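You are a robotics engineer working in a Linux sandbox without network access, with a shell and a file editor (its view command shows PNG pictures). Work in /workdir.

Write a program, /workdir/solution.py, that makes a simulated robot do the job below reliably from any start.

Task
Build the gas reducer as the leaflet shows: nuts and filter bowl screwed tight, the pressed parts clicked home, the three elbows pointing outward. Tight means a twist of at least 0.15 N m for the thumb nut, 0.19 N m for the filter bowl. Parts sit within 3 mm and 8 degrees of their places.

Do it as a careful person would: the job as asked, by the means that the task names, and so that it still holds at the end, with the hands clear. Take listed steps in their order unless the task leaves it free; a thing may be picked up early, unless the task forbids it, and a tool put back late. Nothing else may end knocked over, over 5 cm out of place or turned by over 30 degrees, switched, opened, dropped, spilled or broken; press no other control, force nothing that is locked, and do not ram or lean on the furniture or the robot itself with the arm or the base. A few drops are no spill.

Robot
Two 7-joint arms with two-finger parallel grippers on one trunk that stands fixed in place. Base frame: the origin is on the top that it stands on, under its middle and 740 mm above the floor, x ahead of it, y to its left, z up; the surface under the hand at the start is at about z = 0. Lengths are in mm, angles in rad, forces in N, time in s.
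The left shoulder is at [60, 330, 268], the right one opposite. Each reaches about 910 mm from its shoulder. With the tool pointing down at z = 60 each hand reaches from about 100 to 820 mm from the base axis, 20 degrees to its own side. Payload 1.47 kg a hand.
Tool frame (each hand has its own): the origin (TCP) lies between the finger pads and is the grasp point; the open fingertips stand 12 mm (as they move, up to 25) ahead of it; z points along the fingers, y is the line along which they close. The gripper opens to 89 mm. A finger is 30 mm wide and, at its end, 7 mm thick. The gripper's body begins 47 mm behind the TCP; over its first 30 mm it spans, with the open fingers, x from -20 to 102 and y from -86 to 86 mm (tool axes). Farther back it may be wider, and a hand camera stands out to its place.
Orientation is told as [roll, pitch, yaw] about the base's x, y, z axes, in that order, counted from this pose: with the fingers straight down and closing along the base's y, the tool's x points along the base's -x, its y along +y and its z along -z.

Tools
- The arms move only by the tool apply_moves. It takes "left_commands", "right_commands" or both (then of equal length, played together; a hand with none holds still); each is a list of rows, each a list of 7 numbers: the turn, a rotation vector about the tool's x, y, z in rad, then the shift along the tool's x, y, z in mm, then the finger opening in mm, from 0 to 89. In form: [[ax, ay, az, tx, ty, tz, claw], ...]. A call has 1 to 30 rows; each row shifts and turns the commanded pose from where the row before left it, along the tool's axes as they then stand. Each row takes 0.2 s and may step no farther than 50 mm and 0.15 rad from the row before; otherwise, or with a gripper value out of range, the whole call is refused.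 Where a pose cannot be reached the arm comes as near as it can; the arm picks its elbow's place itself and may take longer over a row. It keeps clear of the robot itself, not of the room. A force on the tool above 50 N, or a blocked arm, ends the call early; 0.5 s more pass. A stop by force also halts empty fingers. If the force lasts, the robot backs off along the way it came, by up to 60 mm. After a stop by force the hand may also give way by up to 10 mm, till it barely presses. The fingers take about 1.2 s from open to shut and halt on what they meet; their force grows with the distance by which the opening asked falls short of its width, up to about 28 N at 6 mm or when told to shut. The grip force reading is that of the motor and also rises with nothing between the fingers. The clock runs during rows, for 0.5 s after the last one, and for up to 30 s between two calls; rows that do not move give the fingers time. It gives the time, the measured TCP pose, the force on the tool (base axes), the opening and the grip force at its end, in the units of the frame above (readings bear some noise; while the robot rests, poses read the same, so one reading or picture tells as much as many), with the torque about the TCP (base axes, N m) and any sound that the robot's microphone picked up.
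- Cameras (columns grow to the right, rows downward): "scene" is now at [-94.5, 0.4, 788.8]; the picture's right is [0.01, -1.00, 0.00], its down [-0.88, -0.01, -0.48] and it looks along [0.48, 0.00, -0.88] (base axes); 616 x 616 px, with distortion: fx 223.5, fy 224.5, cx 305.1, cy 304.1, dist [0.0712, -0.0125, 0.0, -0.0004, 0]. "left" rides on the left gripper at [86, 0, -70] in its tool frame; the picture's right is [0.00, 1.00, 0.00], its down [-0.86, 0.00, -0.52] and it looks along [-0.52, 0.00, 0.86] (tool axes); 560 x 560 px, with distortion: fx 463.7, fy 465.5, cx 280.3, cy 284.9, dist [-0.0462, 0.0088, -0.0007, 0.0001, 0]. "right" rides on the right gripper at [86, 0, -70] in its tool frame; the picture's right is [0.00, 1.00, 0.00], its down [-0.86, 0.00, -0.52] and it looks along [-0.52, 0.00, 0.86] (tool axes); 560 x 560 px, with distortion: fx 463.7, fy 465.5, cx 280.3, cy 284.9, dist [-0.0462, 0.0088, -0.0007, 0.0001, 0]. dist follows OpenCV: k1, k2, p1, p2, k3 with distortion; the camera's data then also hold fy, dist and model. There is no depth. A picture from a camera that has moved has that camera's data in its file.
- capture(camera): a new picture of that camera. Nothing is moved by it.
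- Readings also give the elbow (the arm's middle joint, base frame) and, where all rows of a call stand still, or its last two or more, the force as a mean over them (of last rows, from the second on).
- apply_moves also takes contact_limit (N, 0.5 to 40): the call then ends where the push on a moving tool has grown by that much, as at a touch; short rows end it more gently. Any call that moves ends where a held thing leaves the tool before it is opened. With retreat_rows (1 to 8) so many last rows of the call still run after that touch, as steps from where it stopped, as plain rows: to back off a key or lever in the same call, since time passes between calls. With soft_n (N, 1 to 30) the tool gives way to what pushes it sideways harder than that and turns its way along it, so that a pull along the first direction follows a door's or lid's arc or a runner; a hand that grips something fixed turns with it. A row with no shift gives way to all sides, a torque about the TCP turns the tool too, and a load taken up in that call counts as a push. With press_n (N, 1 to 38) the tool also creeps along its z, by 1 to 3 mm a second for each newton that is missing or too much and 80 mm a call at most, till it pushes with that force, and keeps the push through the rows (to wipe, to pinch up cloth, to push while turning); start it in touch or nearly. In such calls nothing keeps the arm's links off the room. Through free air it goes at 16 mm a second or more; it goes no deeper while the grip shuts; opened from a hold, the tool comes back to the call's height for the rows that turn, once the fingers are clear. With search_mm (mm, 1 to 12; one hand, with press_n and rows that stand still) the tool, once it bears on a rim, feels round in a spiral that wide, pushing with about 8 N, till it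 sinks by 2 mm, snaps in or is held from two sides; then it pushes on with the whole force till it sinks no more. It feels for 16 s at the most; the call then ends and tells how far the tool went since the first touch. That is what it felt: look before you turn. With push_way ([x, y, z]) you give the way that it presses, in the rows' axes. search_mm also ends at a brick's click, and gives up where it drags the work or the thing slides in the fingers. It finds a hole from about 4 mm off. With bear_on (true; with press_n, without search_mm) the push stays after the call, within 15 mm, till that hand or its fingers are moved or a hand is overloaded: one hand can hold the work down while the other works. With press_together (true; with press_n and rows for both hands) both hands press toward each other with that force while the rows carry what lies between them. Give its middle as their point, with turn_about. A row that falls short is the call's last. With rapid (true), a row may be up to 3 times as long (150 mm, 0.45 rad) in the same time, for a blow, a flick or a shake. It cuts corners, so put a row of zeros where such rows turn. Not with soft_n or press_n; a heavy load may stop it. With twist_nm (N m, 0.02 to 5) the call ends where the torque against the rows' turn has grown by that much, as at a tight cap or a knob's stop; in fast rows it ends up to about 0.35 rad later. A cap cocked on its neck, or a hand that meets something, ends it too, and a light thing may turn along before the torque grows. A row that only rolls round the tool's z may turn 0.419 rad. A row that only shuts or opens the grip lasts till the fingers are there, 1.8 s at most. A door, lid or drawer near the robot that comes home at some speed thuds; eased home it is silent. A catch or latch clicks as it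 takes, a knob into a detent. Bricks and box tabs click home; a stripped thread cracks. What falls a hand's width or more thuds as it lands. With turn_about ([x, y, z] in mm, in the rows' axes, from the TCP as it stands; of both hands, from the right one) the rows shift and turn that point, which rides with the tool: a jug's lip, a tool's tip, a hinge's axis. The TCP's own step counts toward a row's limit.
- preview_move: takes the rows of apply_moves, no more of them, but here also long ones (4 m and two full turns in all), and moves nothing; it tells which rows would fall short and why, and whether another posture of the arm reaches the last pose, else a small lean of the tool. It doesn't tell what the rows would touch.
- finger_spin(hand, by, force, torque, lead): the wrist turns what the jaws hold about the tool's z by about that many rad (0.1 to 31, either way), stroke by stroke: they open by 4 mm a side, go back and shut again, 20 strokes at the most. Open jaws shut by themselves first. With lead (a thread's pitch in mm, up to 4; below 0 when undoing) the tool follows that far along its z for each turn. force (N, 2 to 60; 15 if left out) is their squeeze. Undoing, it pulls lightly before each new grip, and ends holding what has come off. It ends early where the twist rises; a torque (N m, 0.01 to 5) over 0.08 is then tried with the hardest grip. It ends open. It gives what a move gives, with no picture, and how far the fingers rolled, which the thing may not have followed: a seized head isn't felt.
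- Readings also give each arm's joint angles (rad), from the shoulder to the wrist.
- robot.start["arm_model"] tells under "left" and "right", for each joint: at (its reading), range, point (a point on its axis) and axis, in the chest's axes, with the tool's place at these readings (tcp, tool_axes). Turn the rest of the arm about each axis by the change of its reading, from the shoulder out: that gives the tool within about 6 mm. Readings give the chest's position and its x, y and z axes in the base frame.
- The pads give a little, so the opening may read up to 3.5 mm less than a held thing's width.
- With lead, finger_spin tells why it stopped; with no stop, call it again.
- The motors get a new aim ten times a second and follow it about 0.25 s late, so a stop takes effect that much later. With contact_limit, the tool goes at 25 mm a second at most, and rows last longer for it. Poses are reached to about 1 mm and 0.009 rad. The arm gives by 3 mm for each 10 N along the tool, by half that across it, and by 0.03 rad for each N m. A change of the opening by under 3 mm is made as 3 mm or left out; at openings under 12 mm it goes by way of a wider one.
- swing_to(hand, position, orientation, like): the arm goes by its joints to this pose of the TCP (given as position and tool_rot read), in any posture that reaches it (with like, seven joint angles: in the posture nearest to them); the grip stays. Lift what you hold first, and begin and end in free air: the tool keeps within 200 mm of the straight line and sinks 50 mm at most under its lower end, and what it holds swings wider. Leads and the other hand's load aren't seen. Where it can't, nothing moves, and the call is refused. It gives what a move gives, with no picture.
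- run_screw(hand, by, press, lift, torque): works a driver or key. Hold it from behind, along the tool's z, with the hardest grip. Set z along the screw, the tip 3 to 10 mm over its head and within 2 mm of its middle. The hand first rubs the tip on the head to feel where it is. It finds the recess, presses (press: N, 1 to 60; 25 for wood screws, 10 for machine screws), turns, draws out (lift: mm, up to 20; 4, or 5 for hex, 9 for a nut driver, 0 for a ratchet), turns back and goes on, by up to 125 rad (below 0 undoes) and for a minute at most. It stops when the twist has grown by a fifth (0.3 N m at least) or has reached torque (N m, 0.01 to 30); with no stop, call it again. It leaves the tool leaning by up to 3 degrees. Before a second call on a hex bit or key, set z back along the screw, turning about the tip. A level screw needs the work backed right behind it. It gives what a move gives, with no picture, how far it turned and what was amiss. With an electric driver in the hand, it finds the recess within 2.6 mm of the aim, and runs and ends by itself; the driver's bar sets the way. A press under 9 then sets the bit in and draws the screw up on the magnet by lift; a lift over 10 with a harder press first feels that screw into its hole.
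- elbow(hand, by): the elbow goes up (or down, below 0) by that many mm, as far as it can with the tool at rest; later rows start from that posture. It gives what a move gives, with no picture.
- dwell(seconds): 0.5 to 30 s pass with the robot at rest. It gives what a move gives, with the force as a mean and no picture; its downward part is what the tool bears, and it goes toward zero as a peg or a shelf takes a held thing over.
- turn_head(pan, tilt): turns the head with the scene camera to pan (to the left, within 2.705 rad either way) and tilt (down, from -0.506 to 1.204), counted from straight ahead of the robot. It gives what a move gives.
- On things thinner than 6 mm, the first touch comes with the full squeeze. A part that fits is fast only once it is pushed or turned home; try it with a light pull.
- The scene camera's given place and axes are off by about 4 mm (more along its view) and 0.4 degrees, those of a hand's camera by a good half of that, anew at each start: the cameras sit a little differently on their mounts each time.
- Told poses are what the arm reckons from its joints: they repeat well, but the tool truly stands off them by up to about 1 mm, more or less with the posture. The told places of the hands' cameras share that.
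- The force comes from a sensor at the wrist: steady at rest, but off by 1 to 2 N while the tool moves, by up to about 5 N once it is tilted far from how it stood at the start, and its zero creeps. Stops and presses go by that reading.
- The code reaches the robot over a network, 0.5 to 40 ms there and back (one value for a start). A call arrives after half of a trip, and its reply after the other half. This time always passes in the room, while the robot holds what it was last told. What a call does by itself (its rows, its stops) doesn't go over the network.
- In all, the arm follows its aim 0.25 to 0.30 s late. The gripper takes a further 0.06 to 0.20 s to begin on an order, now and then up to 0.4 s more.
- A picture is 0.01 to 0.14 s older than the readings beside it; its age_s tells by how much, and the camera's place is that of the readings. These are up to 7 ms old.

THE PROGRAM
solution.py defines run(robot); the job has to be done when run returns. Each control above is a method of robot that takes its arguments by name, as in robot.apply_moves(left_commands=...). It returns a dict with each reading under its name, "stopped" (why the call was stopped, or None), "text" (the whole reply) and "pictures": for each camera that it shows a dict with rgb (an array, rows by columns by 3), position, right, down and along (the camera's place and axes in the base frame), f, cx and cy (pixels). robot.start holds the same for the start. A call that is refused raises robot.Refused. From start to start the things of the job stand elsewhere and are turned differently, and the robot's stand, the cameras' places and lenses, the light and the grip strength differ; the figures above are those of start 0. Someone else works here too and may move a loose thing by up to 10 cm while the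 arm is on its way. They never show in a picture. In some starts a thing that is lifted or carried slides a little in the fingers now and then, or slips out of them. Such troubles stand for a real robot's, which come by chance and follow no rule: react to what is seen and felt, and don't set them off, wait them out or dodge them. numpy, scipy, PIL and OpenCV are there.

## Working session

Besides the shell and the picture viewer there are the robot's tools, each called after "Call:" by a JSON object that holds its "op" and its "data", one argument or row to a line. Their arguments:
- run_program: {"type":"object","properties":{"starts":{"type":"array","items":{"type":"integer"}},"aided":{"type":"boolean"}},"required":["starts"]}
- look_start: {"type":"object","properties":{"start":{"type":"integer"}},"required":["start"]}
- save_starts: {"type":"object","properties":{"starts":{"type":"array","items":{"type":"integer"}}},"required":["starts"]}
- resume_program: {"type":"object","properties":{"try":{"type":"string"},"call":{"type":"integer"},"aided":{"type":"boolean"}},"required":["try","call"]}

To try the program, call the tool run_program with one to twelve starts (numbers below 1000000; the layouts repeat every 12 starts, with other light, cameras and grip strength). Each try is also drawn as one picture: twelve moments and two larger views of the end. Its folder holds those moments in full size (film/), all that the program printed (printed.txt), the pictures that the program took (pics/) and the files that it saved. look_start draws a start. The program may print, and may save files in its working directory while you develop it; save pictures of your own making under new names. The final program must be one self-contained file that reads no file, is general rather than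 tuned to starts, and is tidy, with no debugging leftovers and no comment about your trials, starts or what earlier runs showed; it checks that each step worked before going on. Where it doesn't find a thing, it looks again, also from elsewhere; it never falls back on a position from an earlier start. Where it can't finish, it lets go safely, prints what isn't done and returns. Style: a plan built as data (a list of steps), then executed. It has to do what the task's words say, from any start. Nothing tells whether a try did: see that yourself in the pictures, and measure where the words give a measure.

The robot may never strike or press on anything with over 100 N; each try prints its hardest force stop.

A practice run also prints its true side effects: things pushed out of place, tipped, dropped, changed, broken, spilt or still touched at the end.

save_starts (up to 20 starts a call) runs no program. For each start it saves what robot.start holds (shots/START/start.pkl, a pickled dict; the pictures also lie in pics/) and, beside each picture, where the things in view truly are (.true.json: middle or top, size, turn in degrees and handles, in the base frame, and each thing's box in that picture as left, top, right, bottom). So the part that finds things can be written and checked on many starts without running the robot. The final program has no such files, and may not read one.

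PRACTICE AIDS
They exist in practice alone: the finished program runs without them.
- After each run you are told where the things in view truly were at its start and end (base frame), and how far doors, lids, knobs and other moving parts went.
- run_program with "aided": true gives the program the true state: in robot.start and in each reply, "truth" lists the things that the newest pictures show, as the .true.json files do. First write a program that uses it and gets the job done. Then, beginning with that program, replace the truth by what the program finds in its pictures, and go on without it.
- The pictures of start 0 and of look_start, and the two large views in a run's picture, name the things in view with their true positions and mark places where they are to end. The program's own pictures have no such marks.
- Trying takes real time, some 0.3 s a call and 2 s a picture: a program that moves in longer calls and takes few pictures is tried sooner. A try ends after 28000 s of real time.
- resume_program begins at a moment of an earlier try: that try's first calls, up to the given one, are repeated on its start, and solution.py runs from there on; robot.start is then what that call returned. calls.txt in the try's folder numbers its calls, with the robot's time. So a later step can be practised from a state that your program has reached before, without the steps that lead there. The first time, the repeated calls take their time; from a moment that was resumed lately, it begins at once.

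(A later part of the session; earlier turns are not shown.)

```bash
cd /workdir; ls; ls dev dev/src; wc -l dev/src/*.py dev/*.py; cat dev/build.sh; cat dev/src/00_head.py dev/src/10_geometry.py dev/src/15_shapes.py
```

```text
__pycache__
dev
pics
runs
shots
solution.py
start0
dev:
base0.py
build.sh
cal0.pkl
cal0z.pkl
e1.py
e2.py
e3.py
fitbody.py
fitparts.py
harness.py
mont.py
src
tools.py

dev/src:
00_head.py
10_geometry.py
15_shapes.py
20_view.py
40_motion.py
   11 dev/src/00_head.py
   86 dev/src/10_geometry.py
  112 dev/src/15_shapes.py
  175 dev/src/20_view.py
  272 dev/src/40_motion.py
   48 dev/base0.py
   15 dev/e1.py
   41 dev/e2.py
    5 dev/e3.py
   41 dev/fitbody.py
   39 dev/fitparts.py
   46 dev/harness.py
   14 dev/mont.py
   99 dev/tools.py
 1004 total
#!/bin/bash
# build.sh [experiment.py]: development build with the logging harness
cd /workdir; cat dev/src/*.py $1 dev/harness.py > solution.py; python3 -m py_compile solution.py
"""Builds the gas reducer as its leaflet shows."""

import itertools
from dataclasses import dataclass, field
from functools import cached_property, lru_cache

import cv2
import numpy as np
from scipy import ndimage
from scipy.spatial.transform import Rotation

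# ---------------------------------------------------------------- geometry

EX, EY, EZ = np.eye(3)
DOWN = np.diag([-1.0, 1.0, -1.0])


def vec(*values):
    return np.array(values, float)


def norm(v):
    return float(np.linalg.norm(v))


def unit(v):
    return v / np.maximum(np.linalg.norm(v, axis=-1, keepdims=True), 1e-12)


def wrap(angle, period=2 * np.pi):
    return (angle + period / 2) % period - period / 2


def turn(rotvec):
    return cv2.Rodrigues(np.asarray(rotvec, float))[0]


def rotvec(R):
    return Rotation.from_matrix(R).as_rotvec()


def angle_between(a, b):
    return float(np.arccos(np.clip(unit(a) @ unit(b), -1, 1)))


def heading(v):
    return float(np.arctan2(v[1], v[0]))


def swing(a, b):
    """The shortest turn that takes direction a to direction b."""
    return turn(unit(np.cross(a, b)) * angle_between(a, b))


def attitude(yaw, tilt=0.0):
    """Tool axes; a positive tilt raises the camera's side of the hand."""
    return turn(EZ * yaw) @ turn(EY * tilt) @ DOWN


class Pose:
    def __init__(self, p=(0, 0, 0), R=None):
        self.p = np.array(p, float)
        self.R = np.eye(3) if R is None else np.array(R, float)

    def __call__(self, points):
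        return np.asarray(points, float) @ self.R.T + self.p

    def __matmul__(self, other):
        return Pose(self(other.p), self.R @ other.R)

    @property
    def inv(self):
        return Pose(-self.R.T @ self.p, self.R.T)

    @property
    def axis(self):
        return self.R[:, 2]

    @property
    def yaw(self):
        return heading(self.R[:, 1]) - np.pi / 2

    def shifted(self, by):
        return Pose(self.p + by, self.R)

    def raised(self, by):
        return self.shifted(EZ * by)

    def turned(self, by, about):
        Q = turn(by)
        return Pose(about + Q @ (self.p - about), Q @ self.R)


def flat_pose(x, y, z=0.0, yaw=0.0):
    return Pose((x, y, z), turn(EZ * yaw))


# ---------------------------------------------------------------- shapes

@dataclass
class Piece:
    """A skin of quadrilaterals: corners[i, j] is corner j of ring i, rings counted from the underside."""
    corners: np.ndarray
    colour: str
    smooth: bool = True
    drawn: bool = True

    def at(self, pose):
        return Piece(pose(self.corners), self.colour, self.smooth, self.drawn)


def lathe(colour, profile, x=0.0, y=0.0, sides=None, drawn=True):
    """A turned piece from (radius, height) pairs that run out along the underside, up, and in along the top."""
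    r, z = np.array(profile, float).T
    count = sides or (24 if r.max() < 14 else 48)
    a = np.arange(count) * 2 * np.pi / count
    r = r * (1 if sides else 1 + 3.3 / count ** 2)
    corners = np.stack([np.outer(r, np.cos(a)) + x, np.outer(r, np.sin(a)) + y, np.outer(z, np.ones(count))], -1)
    return Piece(corners, colour, not sides, drawn)


def rod(colour, radius, z0, z1, x=0.0, y=0.0, **options):
    return lathe(colour, [(0, z0), (radius, z0), (radius, z1), (0, z1)], x, y, **options)


def brick(colour, x0, x1, y0, y1, z0, z1, drawn=True):
    (x0, x1), (y0, y1) = sorted((x0, x1)), sorted((y0, y1))
    ring = np.array([(x0, y0), (x1, y0), (x1, y1), (x0, y1)], float)
    middle = np.tile(ring.mean(0), (4, 1))
    rings = [np.c_[xy, np.full(4, z)] for xy, z in ((middle, z0), (ring, z0), (ring, z1), (middle, z1))]
    return Piece(np.array(rings), colour, False, drawn)


def spread(starts, ends, spacing):
    """Evenly spaced points on line segments, with the segment and the length that each stands for."""
    lengths = np.linalg.norm(ends - starts, axis=1)
    counts = np.where(lengths > 0.05, np.maximum(1, np.round(lengths / spacing)), 0).astype(int)
    owner = np.repeat(np.arange(len(starts)), counts)
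    share = (np.arange(counts.sum()) - np.repeat(np.cumsum(counts) - counts, counts) + 0.5) / counts[owner]
    return starts[owner] + (ends - starts)[owner] * share[:, None], owner, (lengths / np.maximum(counts, 1))[owner]


class Shape:
    def __init__(self, *pieces, spacing=1.6):
        self.pieces = pieces
        quads, normals, colours, edges = [], [], [], []
        for piece in pieces:
            here, beside = piece.corners, np.roll(piece.corners, -1, 1)
            quad = np.stack([here[:-1], beside[:-1], beside[1:], here[1:]], 2)
            normal = unit(np.cross(quad[:, :, 2] - quad[:, :, 0], quad[:, :, 3] - quad[:, :, 1]))
            quads.append(quad.reshape(-1, 4, 3))
            normals.append(normal.reshape(-1, 3))
            colours += [piece.colour] * len(quads[-1])
            rings = (here[1:-1], beside[1:-1], normal[:-1], normal[1:], True)
            seams = (here[:-1], here[1:], np.roll(normal, 1, 1), normal, not piece.smooth)
            for *arrays, creased in (rings, seams) if piece.drawn else ():
                a, b, left, right = (array.reshape(-1, 3) for array in arrays)
                points, i, lengths = spread(a, b, spacing)
                sharp = creased & ((left * right).sum(1) < 0.8)
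                edges.append((points, unit(b - a)[i], left[i], right[i], sharp[i], lengths))
        self.quads, self.normals, self.colours = np.vstack(quads), np.vstack(normals), np.array(colours)
        self.points, self.ways, self.left, self.right, self.sharp, self.lengths = map(np.concatenate, zip(*edges))
        self.corners = np.unique(self.quads.reshape(-1, 3).round(2), axis=0)
        self.middle = (self.corners.min(0) + self.corners.max(0)) / 2
        self.radius = float(np.linalg.norm(self.corners - self.middle, axis=1).max())

    @cached_property
    def balls(self):
        _, keep = np.unique((self.corners / 5).round(), axis=0, return_index=True)
        return np.c_[self.corners[keep], np.ones(len(keep))]

    @cached_property
    def patches(self):
        """Points spread over the surface, with their normals, colours and areas."""
        q = self.quads
        points, i, lengths = spread((q[:, 0] + q[:, 1]) / 2, (q[:, 2] + q[:, 3]) / 2, 2.5)
        widths = np.linalg.norm(q[:, 1] - q[:, 0] + q[:, 2] - q[:, 3], axis=1) / 2
        return points, self.normals[i], self.colours[i], lengths * widths[i]

    def hides(self, eye, points):
        """Which points lie behind this shape as seen from the eye, all in the shape's own frame."""
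        hidden = np.zeros(len(points), bool)
        sight = points - eye
        reach = np.linalg.norm(sight, axis=1)
        sight = sight / reach[:, None]
        near = np.flatnonzero(np.linalg.norm(np.cross(sight, self.middle - eye), axis=1) < self.radius)
        offsets = ((self.quads[:, 0] - eye) * self.normals).sum(1)
        facing = offsets < 0
        corners, normals, offsets = unit(self.quads[facing] - eye), self.normals[facing], offsets[facing]
        centres = unit(corners.sum(1))
        i, j = np.nonzero(sight[near] @ centres.T >= np.einsum("qck,qk->qc", corners, centres).min(1))
        i = near[i]
        walls = np.cross(corners, np.roll(corners, -1, 1))
        inside = (np.einsum("nck,nk->nc", walls[j], sight[i]) <= 1e-12).all(1)
        slope = np.minimum((normals[j] * sight[i]).sum(1), -1e-9)
        hidden[i[inside & (offsets[j] / slope < reach[i] - 0.7)]] = True
        return hidden


@lru_cache(maxsize=64)
def finger_shape(opening, margin=0.0):
    tip, half, m = tip_reach(opening), opening / 2, margin
    return Shape(*(brick("black", -wide - m, wide + m, side * (half + inner - m), side * (half + outer + m),
                         tip - back, tip - front + m)
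                   for side in (-1, 1)
                   for wide, inner, outer, front, back in ((15, 0, 6.5, 0, 41), (8, 6, 12.5, 10, 41),
                                                           (16, 0, 19, 39, 75), (8, 12, 48, 44, 85))))
```

```bash
cd /workdir; cat dev/src/20_view.py
```

```text
# ---------------------------------------------------------------- pictures

LENS_PLACE = vec(86, 0, -70)
LENS_WAY = unit(vec(-0.52, 0, 0.86))
LENS_TILT = angle_between(LENS_WAY, EZ)
TONES = np.array([(1 / 3, 1 / 3, 1 / 3), (1.5, -1.5, 0), (0.5, 0.5, -1)], np.float32)  # lightness, red, yellow


def viewpoint(target, distance, yaw, tilt=LENS_TILT):
    """The tool pose from which the hand's camera has the target in the middle of its picture."""
    R = attitude(yaw, tilt)
    return Pose(target - R @ (LENS_PLACE + LENS_WAY * distance), R)


@dataclass
class Mount:
    """How a camera truly sits, in the frame in which it is told to sit."""
    error: Pose = field(default_factory=Pose)


class View:
    def __init__(self, picture, mount, tool=None, opening=None):
        self.rgb = np.ascontiguousarray(picture["rgb"], np.uint8)
        u, _, v = np.linalg.svd(np.array([picture[name] for name in ("right", "down", "along")], float).T)
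        self.told = Pose(picture["position"], u @ v)
        self.focal = vec(picture["f"], picture.get("fy", picture["f"]))
        self.centre = vec(picture["cx"], picture["cy"])
        self.dist = np.array(picture.get("dist", np.zeros(5)), float)
        self.size = vec(*self.rgb.shape[1::-1])
        self.mount, self.tool, self.opening = mount, tool, opening

    @property
    def pose(self):
        return self.told @ self.mount.error

    def pixels(self, local):
        depth = np.maximum(local[..., 2], 1.0)
        x, y = np.clip(local[..., 0] / depth, -1.6, 1.6), np.clip(local[..., 1] / depth, -1.6, 1.6)
        k1, k2, p1, p2, k3 = self.dist
        r = x * x + y * y
        gain = 1 + r * (k1 + r * (k2 + r * k3))
        bent = (x * gain + 2 * p1 * x * y + p2 * (r + 2 * x * x), y * gain + p1 * (r + 2 * y * y) + 2 * p2 * x * y)
        return np.stack(bent, -1) * self.focal + self.centre

    def project(self, points):
        return self.pixels(self.pose.inv(points))

    def rays(self, pixels):
        ideal = (np.asarray(pixels, float).reshape(-1, 1, 2) - self.centre) / self.focal
        flat = cv2.undistortPoints(ideal, np.eye(3), self.dist)[:, 0]
        return unit(np.c_[flat, np.ones(len(flat))]) @ self.pose.R.T

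    def on_level(self, pixels, height=0.0):
        rays, eye = self.rays(pixels), self.pose.p
        return eye + rays * ((height - eye[2]) / np.minimum(rays[:, 2:], -1e-3))

    @cached_property
    def soft(self):
        return cv2.GaussianBlur(self.rgb.astype(np.float32), (0, 0), 0.6)

    def sample(self, image, pixels):
        flat = pixels.reshape(-1, pixels.shape[-2], 2).astype(np.float32)
        if not flat.size:
            return np.zeros(pixels.shape[:-1] + image.shape[2:])
        values = cv2.remap(image, flat, None, cv2.INTER_LINEAR, borderMode=cv2.BORDER_REPLICATE)
        return values.reshape(pixels.shape[:-1] + image.shape[2:])

    def sees(self, points, things=()):
        """Which points are in the picture and hidden neither by the fingers nor by the (shape, pose) pairs."""
        pixels = self.project(points)
        seen = ((pixels > 3) & (pixels < self.size - 4)).all(1) & (self.pose.inv(points)[:, 2] > 20)
        fingers = [(finger_shape(round(self.opening * 2) / 2, 0.9), self.tool)] if self.tool else []
        for shape, pose in [*things, *fingers]:
            back = pose.inv
            seen[seen] = ~shape.hides(back(self.pose.p), back(points[seen]))
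        return seen

    def contour(self, shape, pose, others=()):
        """The indices of the shape's edge points that show as an outline or a crease."""
        sight = unit(pose.inv(self.pose.p) - shape.points)
        left, right = (sight * shape.left).sum(1) > 0, (sight * shape.right).sum(1) > 0
        picks = np.flatnonzero((left != right) | (shape.sharp & left))
        return picks[self.sees(pose(shape.points[picks]), [(shape, pose), *others])]

    def edge_profiles(self, points, ways, reach):
        """The strength of the picture's edges across each projected edge point, in steps of half a pixel."""
        pixels = self.project(points)
        along = self.project(points + ways * 0.1) - pixels
        scale = np.linalg.norm(along, axis=1) * 10
        along = unit(along)
        across = along[:, ::-1] * (-1, 1)
        offsets = np.arange(-round(reach * 2) - 2, round(reach * 2) + 3) / 2
        lines = pixels[:, None] + across[:, None] * offsets[:, None]
        rgb = sum(self.sample(self.soft, lines + along[:, None] * s) for s in (-1.3, 0, 1.3)) / 3
        level = ndimage.uniform_filter1d(rgb, 15, axis=1, mode="nearest")[:, 1:-1] + 18
        change = ((rgb[:, 2:] - rgb[:, :-2]) / level) @ TONES.T
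        return pixels, across, scale, offsets[1:-1], np.linalg.norm(change, axis=2)

    def match(self, shape, pose, picks, reach):
        """Pairs the picked edge points with the likeliest edge of the picture within reach."""
        points = shape.points[picks]
        pixels, across, scale, offsets, strength = self.edge_profiles(pose(points), shape.ways[picks] @ pose.R.T, reach)
        before, here, after = strength[:, :-2], strength[:, 1:-1], strength[:, 2:]
        liking = np.sqrt(here) * ((here >= before) & (here > after)) * np.exp(-(offsets[1:-1] / reach) ** 2)
        rows, best = np.arange(len(points)), liking.argmax(1)
        a, b, c = before[rows, best], here[rows, best], after[rows, best]
        shift = offsets[1:-1][best] + np.clip(0.25 * (a - c) / np.minimum(a - 2 * b + c, -1e-9), -0.25, 0.25)
        trust = np.clip((b - 0.015) / 0.06, 0, 1) * (liking[rows, best] > 0)
        return Matches(self, points, pixels + across * shift[:, None], across, trust, shape.lengths[picks] * scale)


@dataclass
class Matches:
    view: View
    points: np.ndarray
    pixels: np.ndarray
    across: np.ndarray
    trust: np.ndarray
    lengths: np.ndarray

    def misses(self, pose, error):
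        local = ((self.view.pose @ error).inv @ pose)(self.points)
        return ((self.view.pixels(local) - self.pixels) * self.across).sum(1)


@dataclass
class Fit:
    pose: Pose
    score: float
    shown: float


def fit(shape, pose, views, freedom, reaches=(8, 5, 3, 2), others=(), axes=None, mount=None):
    """Lays the shape's edges on those of the pictures.

    freedom is how far the pose is expected to be off: three shifts and three turns along the given axes.
    With mount, that camera's place on the hand is corrected as well. The score is the share of edges found.
    """
    axes = np.eye(3) if axes is None else axes
    sigma = np.r_[freedom, (3, 3, 3, 0.005, 0.005, 0.005) if mount else np.zeros(6)]
    free = np.flatnonzero(sigma)
    total = np.zeros(len(free))

    def moved(step):
        d = np.zeros(12)
        d[free] = step * sigma[free]
        there = pose.turned(axes @ d[3:6], pose(shape.middle)).shifted(axes @ d[:3])
        return there, Pose(d[6:9], turn(d[9:]))

    def misses(step):
        return np.concatenate([m.misses(*moved(step)) for m in matches])

    for reach in reaches:
        picks = [view.contour(shape, pose, others) for view in views]
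        if sum(map(len, picks)) < 6:
            return Fit(pose, 0.0, 0.0)
        for _ in range(2):
            matches = [view.match(shape, pose, pick, reach) for view, pick in zip(views, picks)]
            trust, lengths = (np.concatenate([getattr(m, name) for m in matches]) for name in ("trust", "lengths"))
            step = np.zeros(len(free))
            left = miss = misses(step)
            if not len(free):
                break
            J = np.stack([misses(row * 1e-3) - miss for row in np.eye(len(free))], 1) / 1e-3
            for _ in range(4):
                weight = 0.1 * trust * lengths / (1 + (left / (0.3 * reach)) ** 2) ** 2
                step = -np.linalg.solve((J.T * weight) @ J + np.eye(len(free)), (J.T * weight) @ miss + total)
                left = miss + J @ step
            total += step
            pose, error = moved(step)
            if mount:
                mount.error = mount.error @ error
    return Fit(pose, float((trust * lengths * np.exp(-(left / 1.4) ** 2)).sum() / lengths.sum()), float(lengths.sum()))
```

```bash
cd /workdir; cat dev/src/40_motion.py; cat dev/harness.py; cat dev/tools.py
```

```text
# ---------------------------------------------------------------- the hand and what it must not meet

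class Trouble(Exception):
    """A step did not go as meant; it may be tried again."""


def tip_reach(opening):
    """How far the fingertips stand ahead of the TCP."""
    return float(np.sqrt(55.0 ** 2 - (opening / 2 - 9) ** 2) - 30.0)


@lru_cache(maxsize=64)
def hand_balls(opening):
    """Balls (x, y, z, radius) in the tool frame that outline the hand."""
    tip, half = tip_reach(opening), opening / 2
    balls = []
    for side in (-1, 1):
        balls += [(x, side * (half + 3.3), tip - back, 3.4)
                  for x in np.linspace(-11.8, 11.8, 7) for back in (3.2, 7, 12, 19, 27, 36)]
        balls += [(x, side * (half + 9), tip - back, 3.3) for x in (-5, 0, 5) for back in (14, 21, 29, 37)]
        balls += [(x, side * (half + 11), tip - 47, 7) for x in (-9, 0, 9)]
        balls += [(0, side * (half + out), tip - back, 9) for out, back in ((24, 61), (40, 71), (32, 86))]
    balls += [(0, y, z, r) for z, r, wide in ((-70, 24, 29), (-95, 31, 22), (-125, 38, 10)) for y in (-wide, 0, wide)]
    balls += [(-44, y, z, 15) for y in (-7, 7) for z in (-92, -110)]
    balls += [(95, 0, -85, 20), (72, 0, -102, 12), (52, 0, -115, 12), (0, 0, -160, 41), (0, 0, -200, 44)]
    return np.array(balls, float)


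@dataclass
class Solid:
    """A box of the given half sizes, or an upright cylinder (radius, half height)."""
    pose: Pose
    half: tuple

    def distance(self, points):
        q = np.abs((points - self.pose.p) @ self.pose.R)
        if len(self.half) == 2:
            q = np.c_[np.hypot(q[:, 0], q[:, 1]), q[:, 2]]
        q = q - self.half
        return np.linalg.norm(np.maximum(q, 0), axis=1) + np.minimum(q.max(axis=1), 0)


def post(frame, x, y, radius, top):
    return Solid(frame @ Pose((x, y, top / 2)), (radius, top / 2))


def slab(frame, x0, x1, y0, y1, top):
    return Solid(frame @ Pose(((x0 + x1) / 2, (y0 + y1) / 2, top / 2)), ((x1 - x0) / 2, (y1 - y0) / 2, top / 2))


def placed(balls, pose):
    return np.c_[pose(balls[:, :3]), balls[:, 3]]


def clearance(balls, solids):
    return min((float((solid.distance(balls[:, :3]) - balls[:, 3]).min()) for solid in solids), default=1e3)


# ---------------------------------------------------------------- arms

def straight(a, b, step=45.0, angle=0.14):
    """Poses from a (left out) to b, each within one row of the one before."""
    about = rotvec(a.R.T @ b.R)
    count = int(max(1, np.ceil(norm(b.p - a.p) / step), np.ceil(norm(about) / angle)))
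    return [Pose(a.p + (b.p - a.p) * t, a.R @ turn(about * t)) for t in np.arange(1, count + 1) / count]


def through(poses, **limits):
    return [pose for a, b in zip(poses, poses[1:]) for pose in straight(a, b, **limits)]


class Chain:
    """The arm's kinematics. Like the arm itself, it follows a path with the least joint motion."""

    def __init__(self, model, chest):
        self.zero = np.array(model["at"], float)
        self.range = np.array(model["range"], float)
        self.points = chest(model["point"])
        self.axes = unit(np.array(model["axis"], float) @ chest.R.T)
        self.tool = chest @ Pose(model["tcp"], np.array(model["tool_axes"]).T)
        self.foot = self.points[0] * (1, 1, 0)

    def forward(self, q):
        R, t = np.eye(3), np.zeros(3)
        points, axes = np.empty((7, 3)), np.empty((7, 3))
        for i in range(7):
            points[i], axes[i] = R @ self.points[i] + t, R @ self.axes[i]
            R = R @ turn(self.axes[i] * (q[i] - self.zero[i]))
            t = points[i] - R @ self.points[i]
        return Pose(t, R) @ self.tool, points, axes

    def solve(self, q, goal, tidy=0):
        """Joints near q that reach the goal; for the first tidy rounds the elbow is also drawn upright."""
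        for i in range(tidy + 12):
            tool, points, axes = self.forward(q)
            error = np.r_[(goal.p - tool.p) / 1000, cv2.Rodrigues(goal.R @ tool.R.T)[0].ravel()]
            if i >= tidy and norm(error) < 3e-4:
                return q
            J = np.r_[np.cross(axes, tool.p - points).T / 1000, axes.T]
            wish = -0.3 * q * (0, 0, 1, 0, 0, 0, 0) * (i < tidy)
            step = wish + J.T @ np.linalg.solve(J @ J.T + 1e-5 * np.eye(6), error - J @ wish)
            q = q + step * min(1.0, 0.5 / max(norm(step), 1e-9))
        return None

    def slack(self, q):
        return float(np.minimum(q - self.range[:, 0], self.range[:, 1] - q).min())

    def follow(self, q, poses):
        """The joints along a path, or None where it runs into a limit."""
        track = []
        for pose in poses:
            before, q = q, self.solve(q, pose)
            if q is None or np.abs(q - before).max() > 0.7 or self.slack(q) < min(0.04, self.slack(before)):
                return None
            track.append(q)
        return track

    def balls(self, q):
        _, points, _ = self.forward(q)
        elbow, wrist, flange = points[3], points[5], points[6]
        return np.array([(*(elbow + (wrist - elbow) * t), 75) for t in np.linspace(0, 1, 5)] + [(*flange, 50)])

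    def polar(self, pose):
        """Radius, bearing and height about the arm's foot; then the tool's lean and roll from that bearing."""
        out = pose.p - self.foot
        bearing = heading(out)
        R = turn(-EZ * bearing) @ pose.R
        lean = swing(-EZ, R[:, 2])
        roll = Pose(R=lean.T @ R).yaw % (2 * np.pi)
        return vec(norm(out[:2]), bearing, out[2], *rotvec(lean)[:2], roll)

    def from_polar(self, values):
        radius, bearing, height, lean_x, lean_y, roll = values
        B = turn(EZ * bearing)
        return Pose(self.foot + B @ vec(radius, 0, height), B @ turn((lean_x, lean_y, 0)) @ attitude(roll))

    def arcs(self, start, goal, laps):
        """Ways round the arm's foot from start to goal, the low and short ones first."""
        a, b = self.polar(start), self.polar(goal)
        b[5] += 2 * np.pi * laps
        top = max(a[2], b[2])
        for radius, rise in ((None, 0), (None, 45), (None, 100), (330, 0), (330, 100), (None, 180), (330, 200)):
            over_a, over_b = a.copy(), b.copy()
            over_a[2] = over_b[2] = top + rise
            stations = [a, over_a, over_b, b]
            if radius:
                stations[2:2] = [np.r_[radius, over_a[1:]], np.r_[radius, over_b[1:]]]
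            poses = [start]
            for u, v in zip(stations, stations[1:]):
                d = v - u
                length = norm((d[0], d[1] * max(u[0], v[0]), d[2]))
                count = int(np.ceil(max(length / 44, norm((d[3], d[4], d[5] + d[1])) / 0.125) - 0.01))
                poses += [self.from_polar(u + d * (i + 1) / count) for i in range(count)]
            yield through(poses) or [goal]


class Arm:
    def __init__(self, robot, side):
        self.robot, self.side = robot, side
        start = robot.start
        chest = Pose(start["chest position"], np.array(start["chest axes"]).T)
        self.chain = Chain(start["arm_model"][side], chest)
        self.sign = float(np.sign(self.chain.foot[1]))
        self.mount = Mount()
        self.load = None
        self.note(start)
        self.claw = min(89.0, self.width)

    def note(self, reply):
        def read(name):
            return np.array(reply[f"{self.side}_{name}"], float)
        self.pose = Pose(read("position"), Rotation.from_euler("xyz", read("tool_rot")).as_matrix() @ DOWN)
        self.q, self.force, self.moment = read("joint angles"), read("wrist_force"), read("moment")
        self.width = float(read("grip_width"))
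        self.reply = reply
        return reply

    def rows(self, poses):
        steps = [a.inv @ b for a, b in zip([self.pose] + poses, poses)]
        return [[*map(float, rotvec(step.R)), *map(float, step.p), float(self.claw)] for step in steps]

    def send(self, rows, **options):
        for i in range(0, len(rows), 30):
            reply = self.note(self.robot.apply_moves(**{f"{self.side}_commands": rows[i:i + 30]}, **options))
            if reply["stopped"]:
                break
        return reply

    def still(self, count):
        return [[0.0] * 6 + [float(self.claw)]] * count

    def line(self, goal, step=45.0, rest=0, **options):
        return self.send(self.rows(straight(self.pose, goal, step)) + self.still(rest), **options)

    def settle(self, goal, within=0.35):
        """Comes to rest at the goal more exactly than a single move does."""
        for _ in range(4):
            off = (goal.p - self.pose.p) * (1, 1, 0.6)
            if norm(off) < within and norm(rotvec(self.pose.R.T @ goal.R)) < 0.006:
                break
            self.line(Pose(self.pose.p + (goal.p - self.pose.p) * (1 if norm(off) > 1.2 else 0.7), goal.R), rest=1)

    def grip(self, opening):
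        self.claw = float(np.clip(opening, 0, 89))
        return self.send(self.still(3))

    def look(self):
        picture = self.robot.capture(camera=self.side)["pictures"][self.side]
        return View(picture, self.mount, self.pose, self.width)

    def outline(self, opening=None):
        balls = hand_balls(round(max(self.width, self.claw) if opening is None else opening))
        if self.load:
            balls = np.r_[balls, placed(self.load.part.kind.shape.balls, self.load.grasp)]
        return balls

    def permits(self, poses):
        """Asks the robot whether it would keep clear of itself on this path."""
        picks = np.unique(np.linspace(0, len(poses) - 1, 28).round().astype(int))
        try:
            reply = self.robot.preview_move(**{f"{self.side}_commands": self.rows([poses[i] for i in picks])})
        except self.robot.Refused:
            return False
        return "fall short" not in reply["text"]

    def routes(self, goal, solids, then=(), start=None, outline=None):
        """Clear ways to the goal from whose end the poses in then can be reached in straight lines."""
        pose, q = start or (self.pose, self.q)
        outline = self.outline() if outline is None else outline
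        needed = min(15.0, *(clearance(placed(outline, end), solids) - 1.5 for end in (pose, goal)))
        onward = through([goal, *then])
        for laps in (0, 1, -1):
            for path in self.chain.arcs(pose, goal, laps):
                if laps and abs(self.chain.polar(goal)[5] + 2 * np.pi * laps - self.chain.polar(pose)[5]) > 6.4:
                    break
                if clearance(np.vstack([placed(outline, p) for p in through([pose] + path, step=15)]), solids) < needed:
                    continue
                track = self.chain.follow(q, path + onward)
                if track is None:
                    if laps:
                        break
                    continue
                links = np.vstack([self.chain.balls(joints) for joints in track[::-2]])
                if clearance(links, solids) > 5 and (links[:, 2] - links[:, 3]).min() > 15:
                    yield path, onward, track

    def route(self, goal, solids, then=(), outline=None):
        for path, onward, _ in itertools.islice(self.routes(goal, solids, then, outline=outline), 4):
            if self.permits(path + onward):
                return path
        return None

    def travel(self, path, rest=2):
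        reply = self.send(self.rows(path) + self.still(rest))
        if reply["stopped"]:
            raise Trouble(f"the {self.side} arm was stopped: {reply['stopped']}")
        if norm(self.pose.p - path[-1].p) > 12 or norm(rotvec(self.pose.R.T @ path[-1].R)) > 0.08:
            raise Trouble(f"the {self.side} arm fell short")

    def tidy_elbow(self):
        """Brings the elbow back upright where it has drifted."""
        like = self.chain.solve(self.q, self.pose, tidy=40)
        if like is None or self.chain.slack(like) < 0.05 or np.abs(like - self.q).max() < 0.3:
            return
        angles = Rotation.from_matrix(self.pose.R @ DOWN).as_euler("xyz")
        try:
            self.note(self.robot.swing_to(hand=self.side, position=self.pose.p.tolist(),
                                          orientation=angles.tolist(), like=like.tolist()))
        except self.robot.Refused:
            pass




# ================= development harness (not part of the final program)
import pickle as _pk, time as _tm, sys as _sys
np.set_printoptions(precision=2, suppress=True, linewidth=170)
class _Tap:
    def __init__(s, robot):
        s._r = robot; s.start = robot.start; s.Refused = robot.Refused; s.n = 0; s.shots = []; s.f = open('log.txt', 'w'); s.truth = {}; s.t0=_tm.time(); s.wait=0
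    def __getattr__(s, name):
        fn = getattr(s._r, name)
        def call(**kw):
            short = {k: (v if not k.endswith('commands') else (len(v), np.round(np.sum(v, 0)[:6], 2).tolist(), v[-1][6])) for k, v in kw.items()}
            t=_tm.time()
            try: r = fn(**kw)
            except s.Refused as e:
                s.f.write(f'REFUSED {name} {short} {e}\n'); raise
            finally: s.wait+=_tm.time()-t
            s.n += 1
            h = kw.get('hand') or next((k[:-9] for k in kw if k.endswith('_commands')), None)
            extra = [l for l in r['text'].split('\n') if not l.startswith(('left_', 'right_', 'time', 'chest', 'head', 'left joints', 'right joints'))]
            st = ''
            if h and h + '_position' in r:
                st = ' '.join(str(r[h + '_' + k]).replace(' ', '') for k in ('position', 'tool_rot', 'wrist_force', 'moment', 'grip_width', 'grip_force')) + ' q' + str(np.round(r[h + '_joint angles'], 1).tolist()).replace(' ', '')
            if name == 'capture': st = f'#{len(s.shots)}'; extra = []; s.shots.append(dict(n=s.n, cam=kw['camera'], truth=r.get('truth')))
            s.f.write(f"{s.n} t{r.get('time')} {name} {str(short).replace(' ','').replace('_commands','')} -> {st} {' | '.join(extra)}\n"); s.f.flush()
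            return r
        return call
_TAP = None
_look = Arm.look
def _look2(self):
    v = _look(self); v.index = len(_TAP.shots) - 1; v.truth = _TAP.shots[-1]['truth']
    _TAP.shots[-1].update(tool=(self.pose.p, self.pose.R), opening=self.width, q=self.q, mount=(self.mount.error.p, self.mount.error.R), by=_sys._getframe(1).f_code.co_name)
    return v
Arm.look = _look2
_print = print
def print(*a, quiet=False):
    if _TAP: _TAP.f.write('## ' + ' '.join(map(str, a)) + '\n'); _TAP.f.flush()
    if not quiet: _print(*a)
def dbg(*a): print(*a, quiet=True)
_inner = run
def run(robot):
    global _TAP
    _TAP = _Tap(robot)
    try: _inner(_TAP)
    finally:
        _pk.dump(_TAP.shots, open('shots.pkl', 'wb')); print(f'real {_tm.time()-_TAP.t0:.0f}s, in calls {_TAP.wait:.0f}s, pictures {len(_TAP.shots)}')
import glob,pickle,sys,os,json,time
for _f in sorted(glob.glob('/workdir/dev/src/*.py')): exec(compile(open(_f).read(),_f,'exec'))
np.set_printoptions(precision=2,suppress=True,linewidth=170)
def load(f): return pickle.load(open(f,'rb'))
def campose(d):
    U,_,V=np.linalg.svd(np.array([d['right'],d['down'],d['along']]).T); return Pose(d['position'],U@V)
def Kof(d): return np.array([[d['f'],0,d['cx']],[0,d['fy'],d['cy']],[0,0,1]])
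def proj(d,P,corr=None):
    C=campose(d) if corr is None else campose(d)@corr
    X=C.inv(np.reshape(P,(-1,3)));x,y=X[:,0]/X[:,2],X[:,1]/X[:,2];k1,k2,p1,p2,k3=d['dist'];r=x*x+y*y;g=1+r*(k1+r*(k2+r*k3))
    return np.c_[d['f']*(x*g+2*p1*x*y+p2*(r+2*x*x))+d['cx'],d['fy']*(y*g+p1*(r+2*y*y)+2*p2*x*y)+d['cy']]
def ortho(d,o,ex,ey,xr,yr,s=6,step=10,corr=None,gamma=1,label=''):
    xs=np.arange(xr[0],xr[1],1/s);ys=np.arange(yr[1],yr[0],-1/s);X,Y=np.meshgrid(xs,ys)
    uv=proj(d,o+X[...,None]*ex+Y[...,None]*ey,corr).reshape(*X.shape,2).astype(np.float32)
    im=cv2.remap(np.ascontiguousarray(d['rgb'][...,::-1]),uv[...,0],uv[...,1],cv2.INTER_CUBIC)
    im=(255*(im/255.)**gamma).astype(np.uint8);ov=im.copy()
    for x in np.arange(np.ceil(xr[0]/step)*step,xr[1],step): c=int(round((x-xr[0])*s));cv2.line(ov,(c,0),(c,9999),(255,255,0),1)
    for y in np.arange(np.ceil(yr[0]/step)*step,yr[1],step): c=int(round((yr[1]-y)*s));cv2.line(ov,(0,c),(9999,c),(255,255,0),1)
    im=cv2.addWeighted(im,.7,ov,.3,0)
    for x in np.arange(np.ceil(xr[0]/step)*step,xr[1],step): cv2.putText(im,'%g'%x,(int((x-xr[0])*s)+1,im.shape[0]-3),0,.38,(0,0,255),1)
    for y in np.arange(np.ceil(yr[0]/step)*step,yr[1],step): cv2.putText(im,'%g'%y,(1,int((yr[1]-y)*s)-1),0,.38,(0,0,255),1)
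    cv2.putText(im,label,(40,14),0,.5,(0,255,255),1)
    return im
def mont(ims,c=3,o='/tmp/a.png',s=1):
    h=max(i.shape[0] for i in ims);w=max(i.shape[1] for i in ims);c=min(c,len(ims));r=-(-len(ims)//c)
    W=np.zeros((h*r,w*c,3),np.uint8)
    for k,i in enumerate(ims): W[k//c*h:k//c*h+i.shape[0],k%c*w:k%c*w+i.shape[1]]=i
    if s!=1: W=cv2.resize(W,None,fx=s,fy=s,interpolation=cv2.INTER_AREA)
    cv2.imwrite(o,W)
def toolpose(st,h): return Pose(st[h+'_position'],Rotation.from_euler('xyz',st[h+'_tool_rot']).as_matrix()@DOWN)
def rundir(n,start=None):
    return sorted(glob.glob(f'/workdir/runs/{int(n):03d}_start{"*" if start is None else start}'))[0]
class Run:
    def __init__(s,n,start=None):
        s.dir=rundir(n,start); s.shots=load(s.dir+'/shots.pkl')
        s.files=sorted((f for f in glob.glob(s.dir+'/pics/*.png') if not os.path.basename(f).startswith('000_')),key=lambda f:int(os.path.basename(f).split('_')[0]))
        assert len(s.files)==len(s.shots),(len(s.files),len(s.shots))
        s.mounts={h:Mount() for h in('left','right','scene')}
        for sh in s.shots:
            if 'mount' in sh: s.mounts[sh['cam']].error=Pose(*sh['mount']);s.mounts[sh['cam']].zoom=sh.get('zoom',1)
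    def pic(s,i):
        d=json.load(open(s.files[i][:-3]+'json'));d['rgb']=cv2.imread(s.files[i])[...,::-1];return d
    def view(s,i):
        sh=s.shots[i];v=View(s.pic(i),s.mounts[sh['cam']],Pose(*sh['tool']) if 'tool' in sh else None,sh.get('opening'));v.index=i;v.truth=sh['truth'];return v
    def show(s,idx,c=4,sc=.7,o='/tmp/a.png',crop=None,z=1):
        ims=[]
        for i in idx:
            im=cv2.imread(s.files[i])
            if s.shots[i]['cam']!='scene': im=im[::-1,::-1]
            if crop: im=im[crop[1]:crop[3],crop[0]:crop[2]]
            im=cv2.resize(np.ascontiguousarray(im),None,fx=sc,fy=sc,interpolation=cv2.INTER_AREA if sc<1 else cv2.INTER_CUBIC)
            cv2.putText(im,f"{i} {s.shots[i].get('by','')}",(3,14),0,.5,(0,255,255),1);ims.append(im)
        mont(ims,c,o)
def overlay(v,things,z=2,centre=None,half=None,others=(),label='',raw=False):
    im=v.rgb[...,::-1]
    o=np.zeros(2)
    if centre is not None:
        c=v.project(np.array([centre]))[0];o=np.round(c-half);im=cv2.warpAffine(im,np.array([[1,0,-o[0]],[0,1,-o[1]]]),(2*half,2*half))
    im=cv2.resize(np.ascontiguousarray(im),None,fx=z,fy=z,interpolation=cv2.INTER_CUBIC)
    im=(255*(im/255.)**.8).astype(np.uint8)
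    for k,(sh,po) in enumerate([] if raw else things):
        i=v.contour(sh,po,[t for j,t in enumerate(things) if j!=k]+list(others))
        for u in ((v.project(po(sh.points[i]))-o+.5)*z-.5).round().astype(int):
            if 0<=u[0]<im.shape[1] and 0<=u[1]<im.shape[0]: im[u[1]:u[1]+1+(z>1),u[0]:u[0]+1+(z>1)]=[(0,255,0),(255,0,255),(255,255,0)][k%3]
    if v.tool: im=np.ascontiguousarray(im[::-1,::-1])
    cv2.putText(im,label,(3,14),0,.45,(0,0,0),3);cv2.putText(im,label,(3,14),0,.45,(0,255,255),1)
    return im
def vortho(r,i,*a,**k):
    m=r.mounts[r.shots[i]['cam']];d=r.pic(i);return ortho(d,*a,corr=m.error,**k)
def fitparams(make,par,groups,free,reaches=(4,3,2,2),prior=.02):
    """groups: list of (views,pose,others). Fits the named shape parameters."""
    global spread
    par=dict(par);sp=spread
    for reach in reaches:
        log=[]
        def rec(a,b,s):
            p,o,l=sp(a,b,s);log.append((o,((p-a[o])*(b-a)[o]).sum(1)/((b-a)[o]**2).sum(1),l));return p,o,l
        spread=rec;sh=make(**par)
        D=[]
        for k in free:
            it=iter(log)
            def rep(a,b,s):
                o,t,l=next(it);return a[o]+(b-a)[o]*t[:,None],o,l
            spread=rep;D.append((make(**{**par,k:par[k]+.01}).points-sh.points)/.01)
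        spread=sp;Js=[];rs=[];ws=[]
        for views,pose,others in groups:
            for v in views:
                i=v.contour(sh,pose,others);m=v.match(sh,pose,i,reach);r=m.misses(pose,Pose());P=m.points;J=[]
                for d in D: m.points=P+d[i]*.01;J.append((m.misses(pose,Pose())-r)/.01)
                Js.append(np.array(J).T);rs.append(r);ws.append(m.trust*m.lengths)
        J=np.vstack(Js);r=np.concatenate(rs);w0=np.concatenate(ws);left=r
        for _ in range(4):
            w=w0/(1+(left/(.35*reach))**2)**2;st=-np.linalg.solve((J.T*w)@J+np.eye(len(free))*prior*100,(J.T*w)@r);left=r+J@st
        for k,s in zip(free,st): par[k]=round(par[k]+float(s),2)
    return par
def cal0(r):
    B,M=load('/workdir/dev/cal0z.pkl')
    for h in M: r.mounts[h].error=Pose(*M[h][:2])
    return r
```

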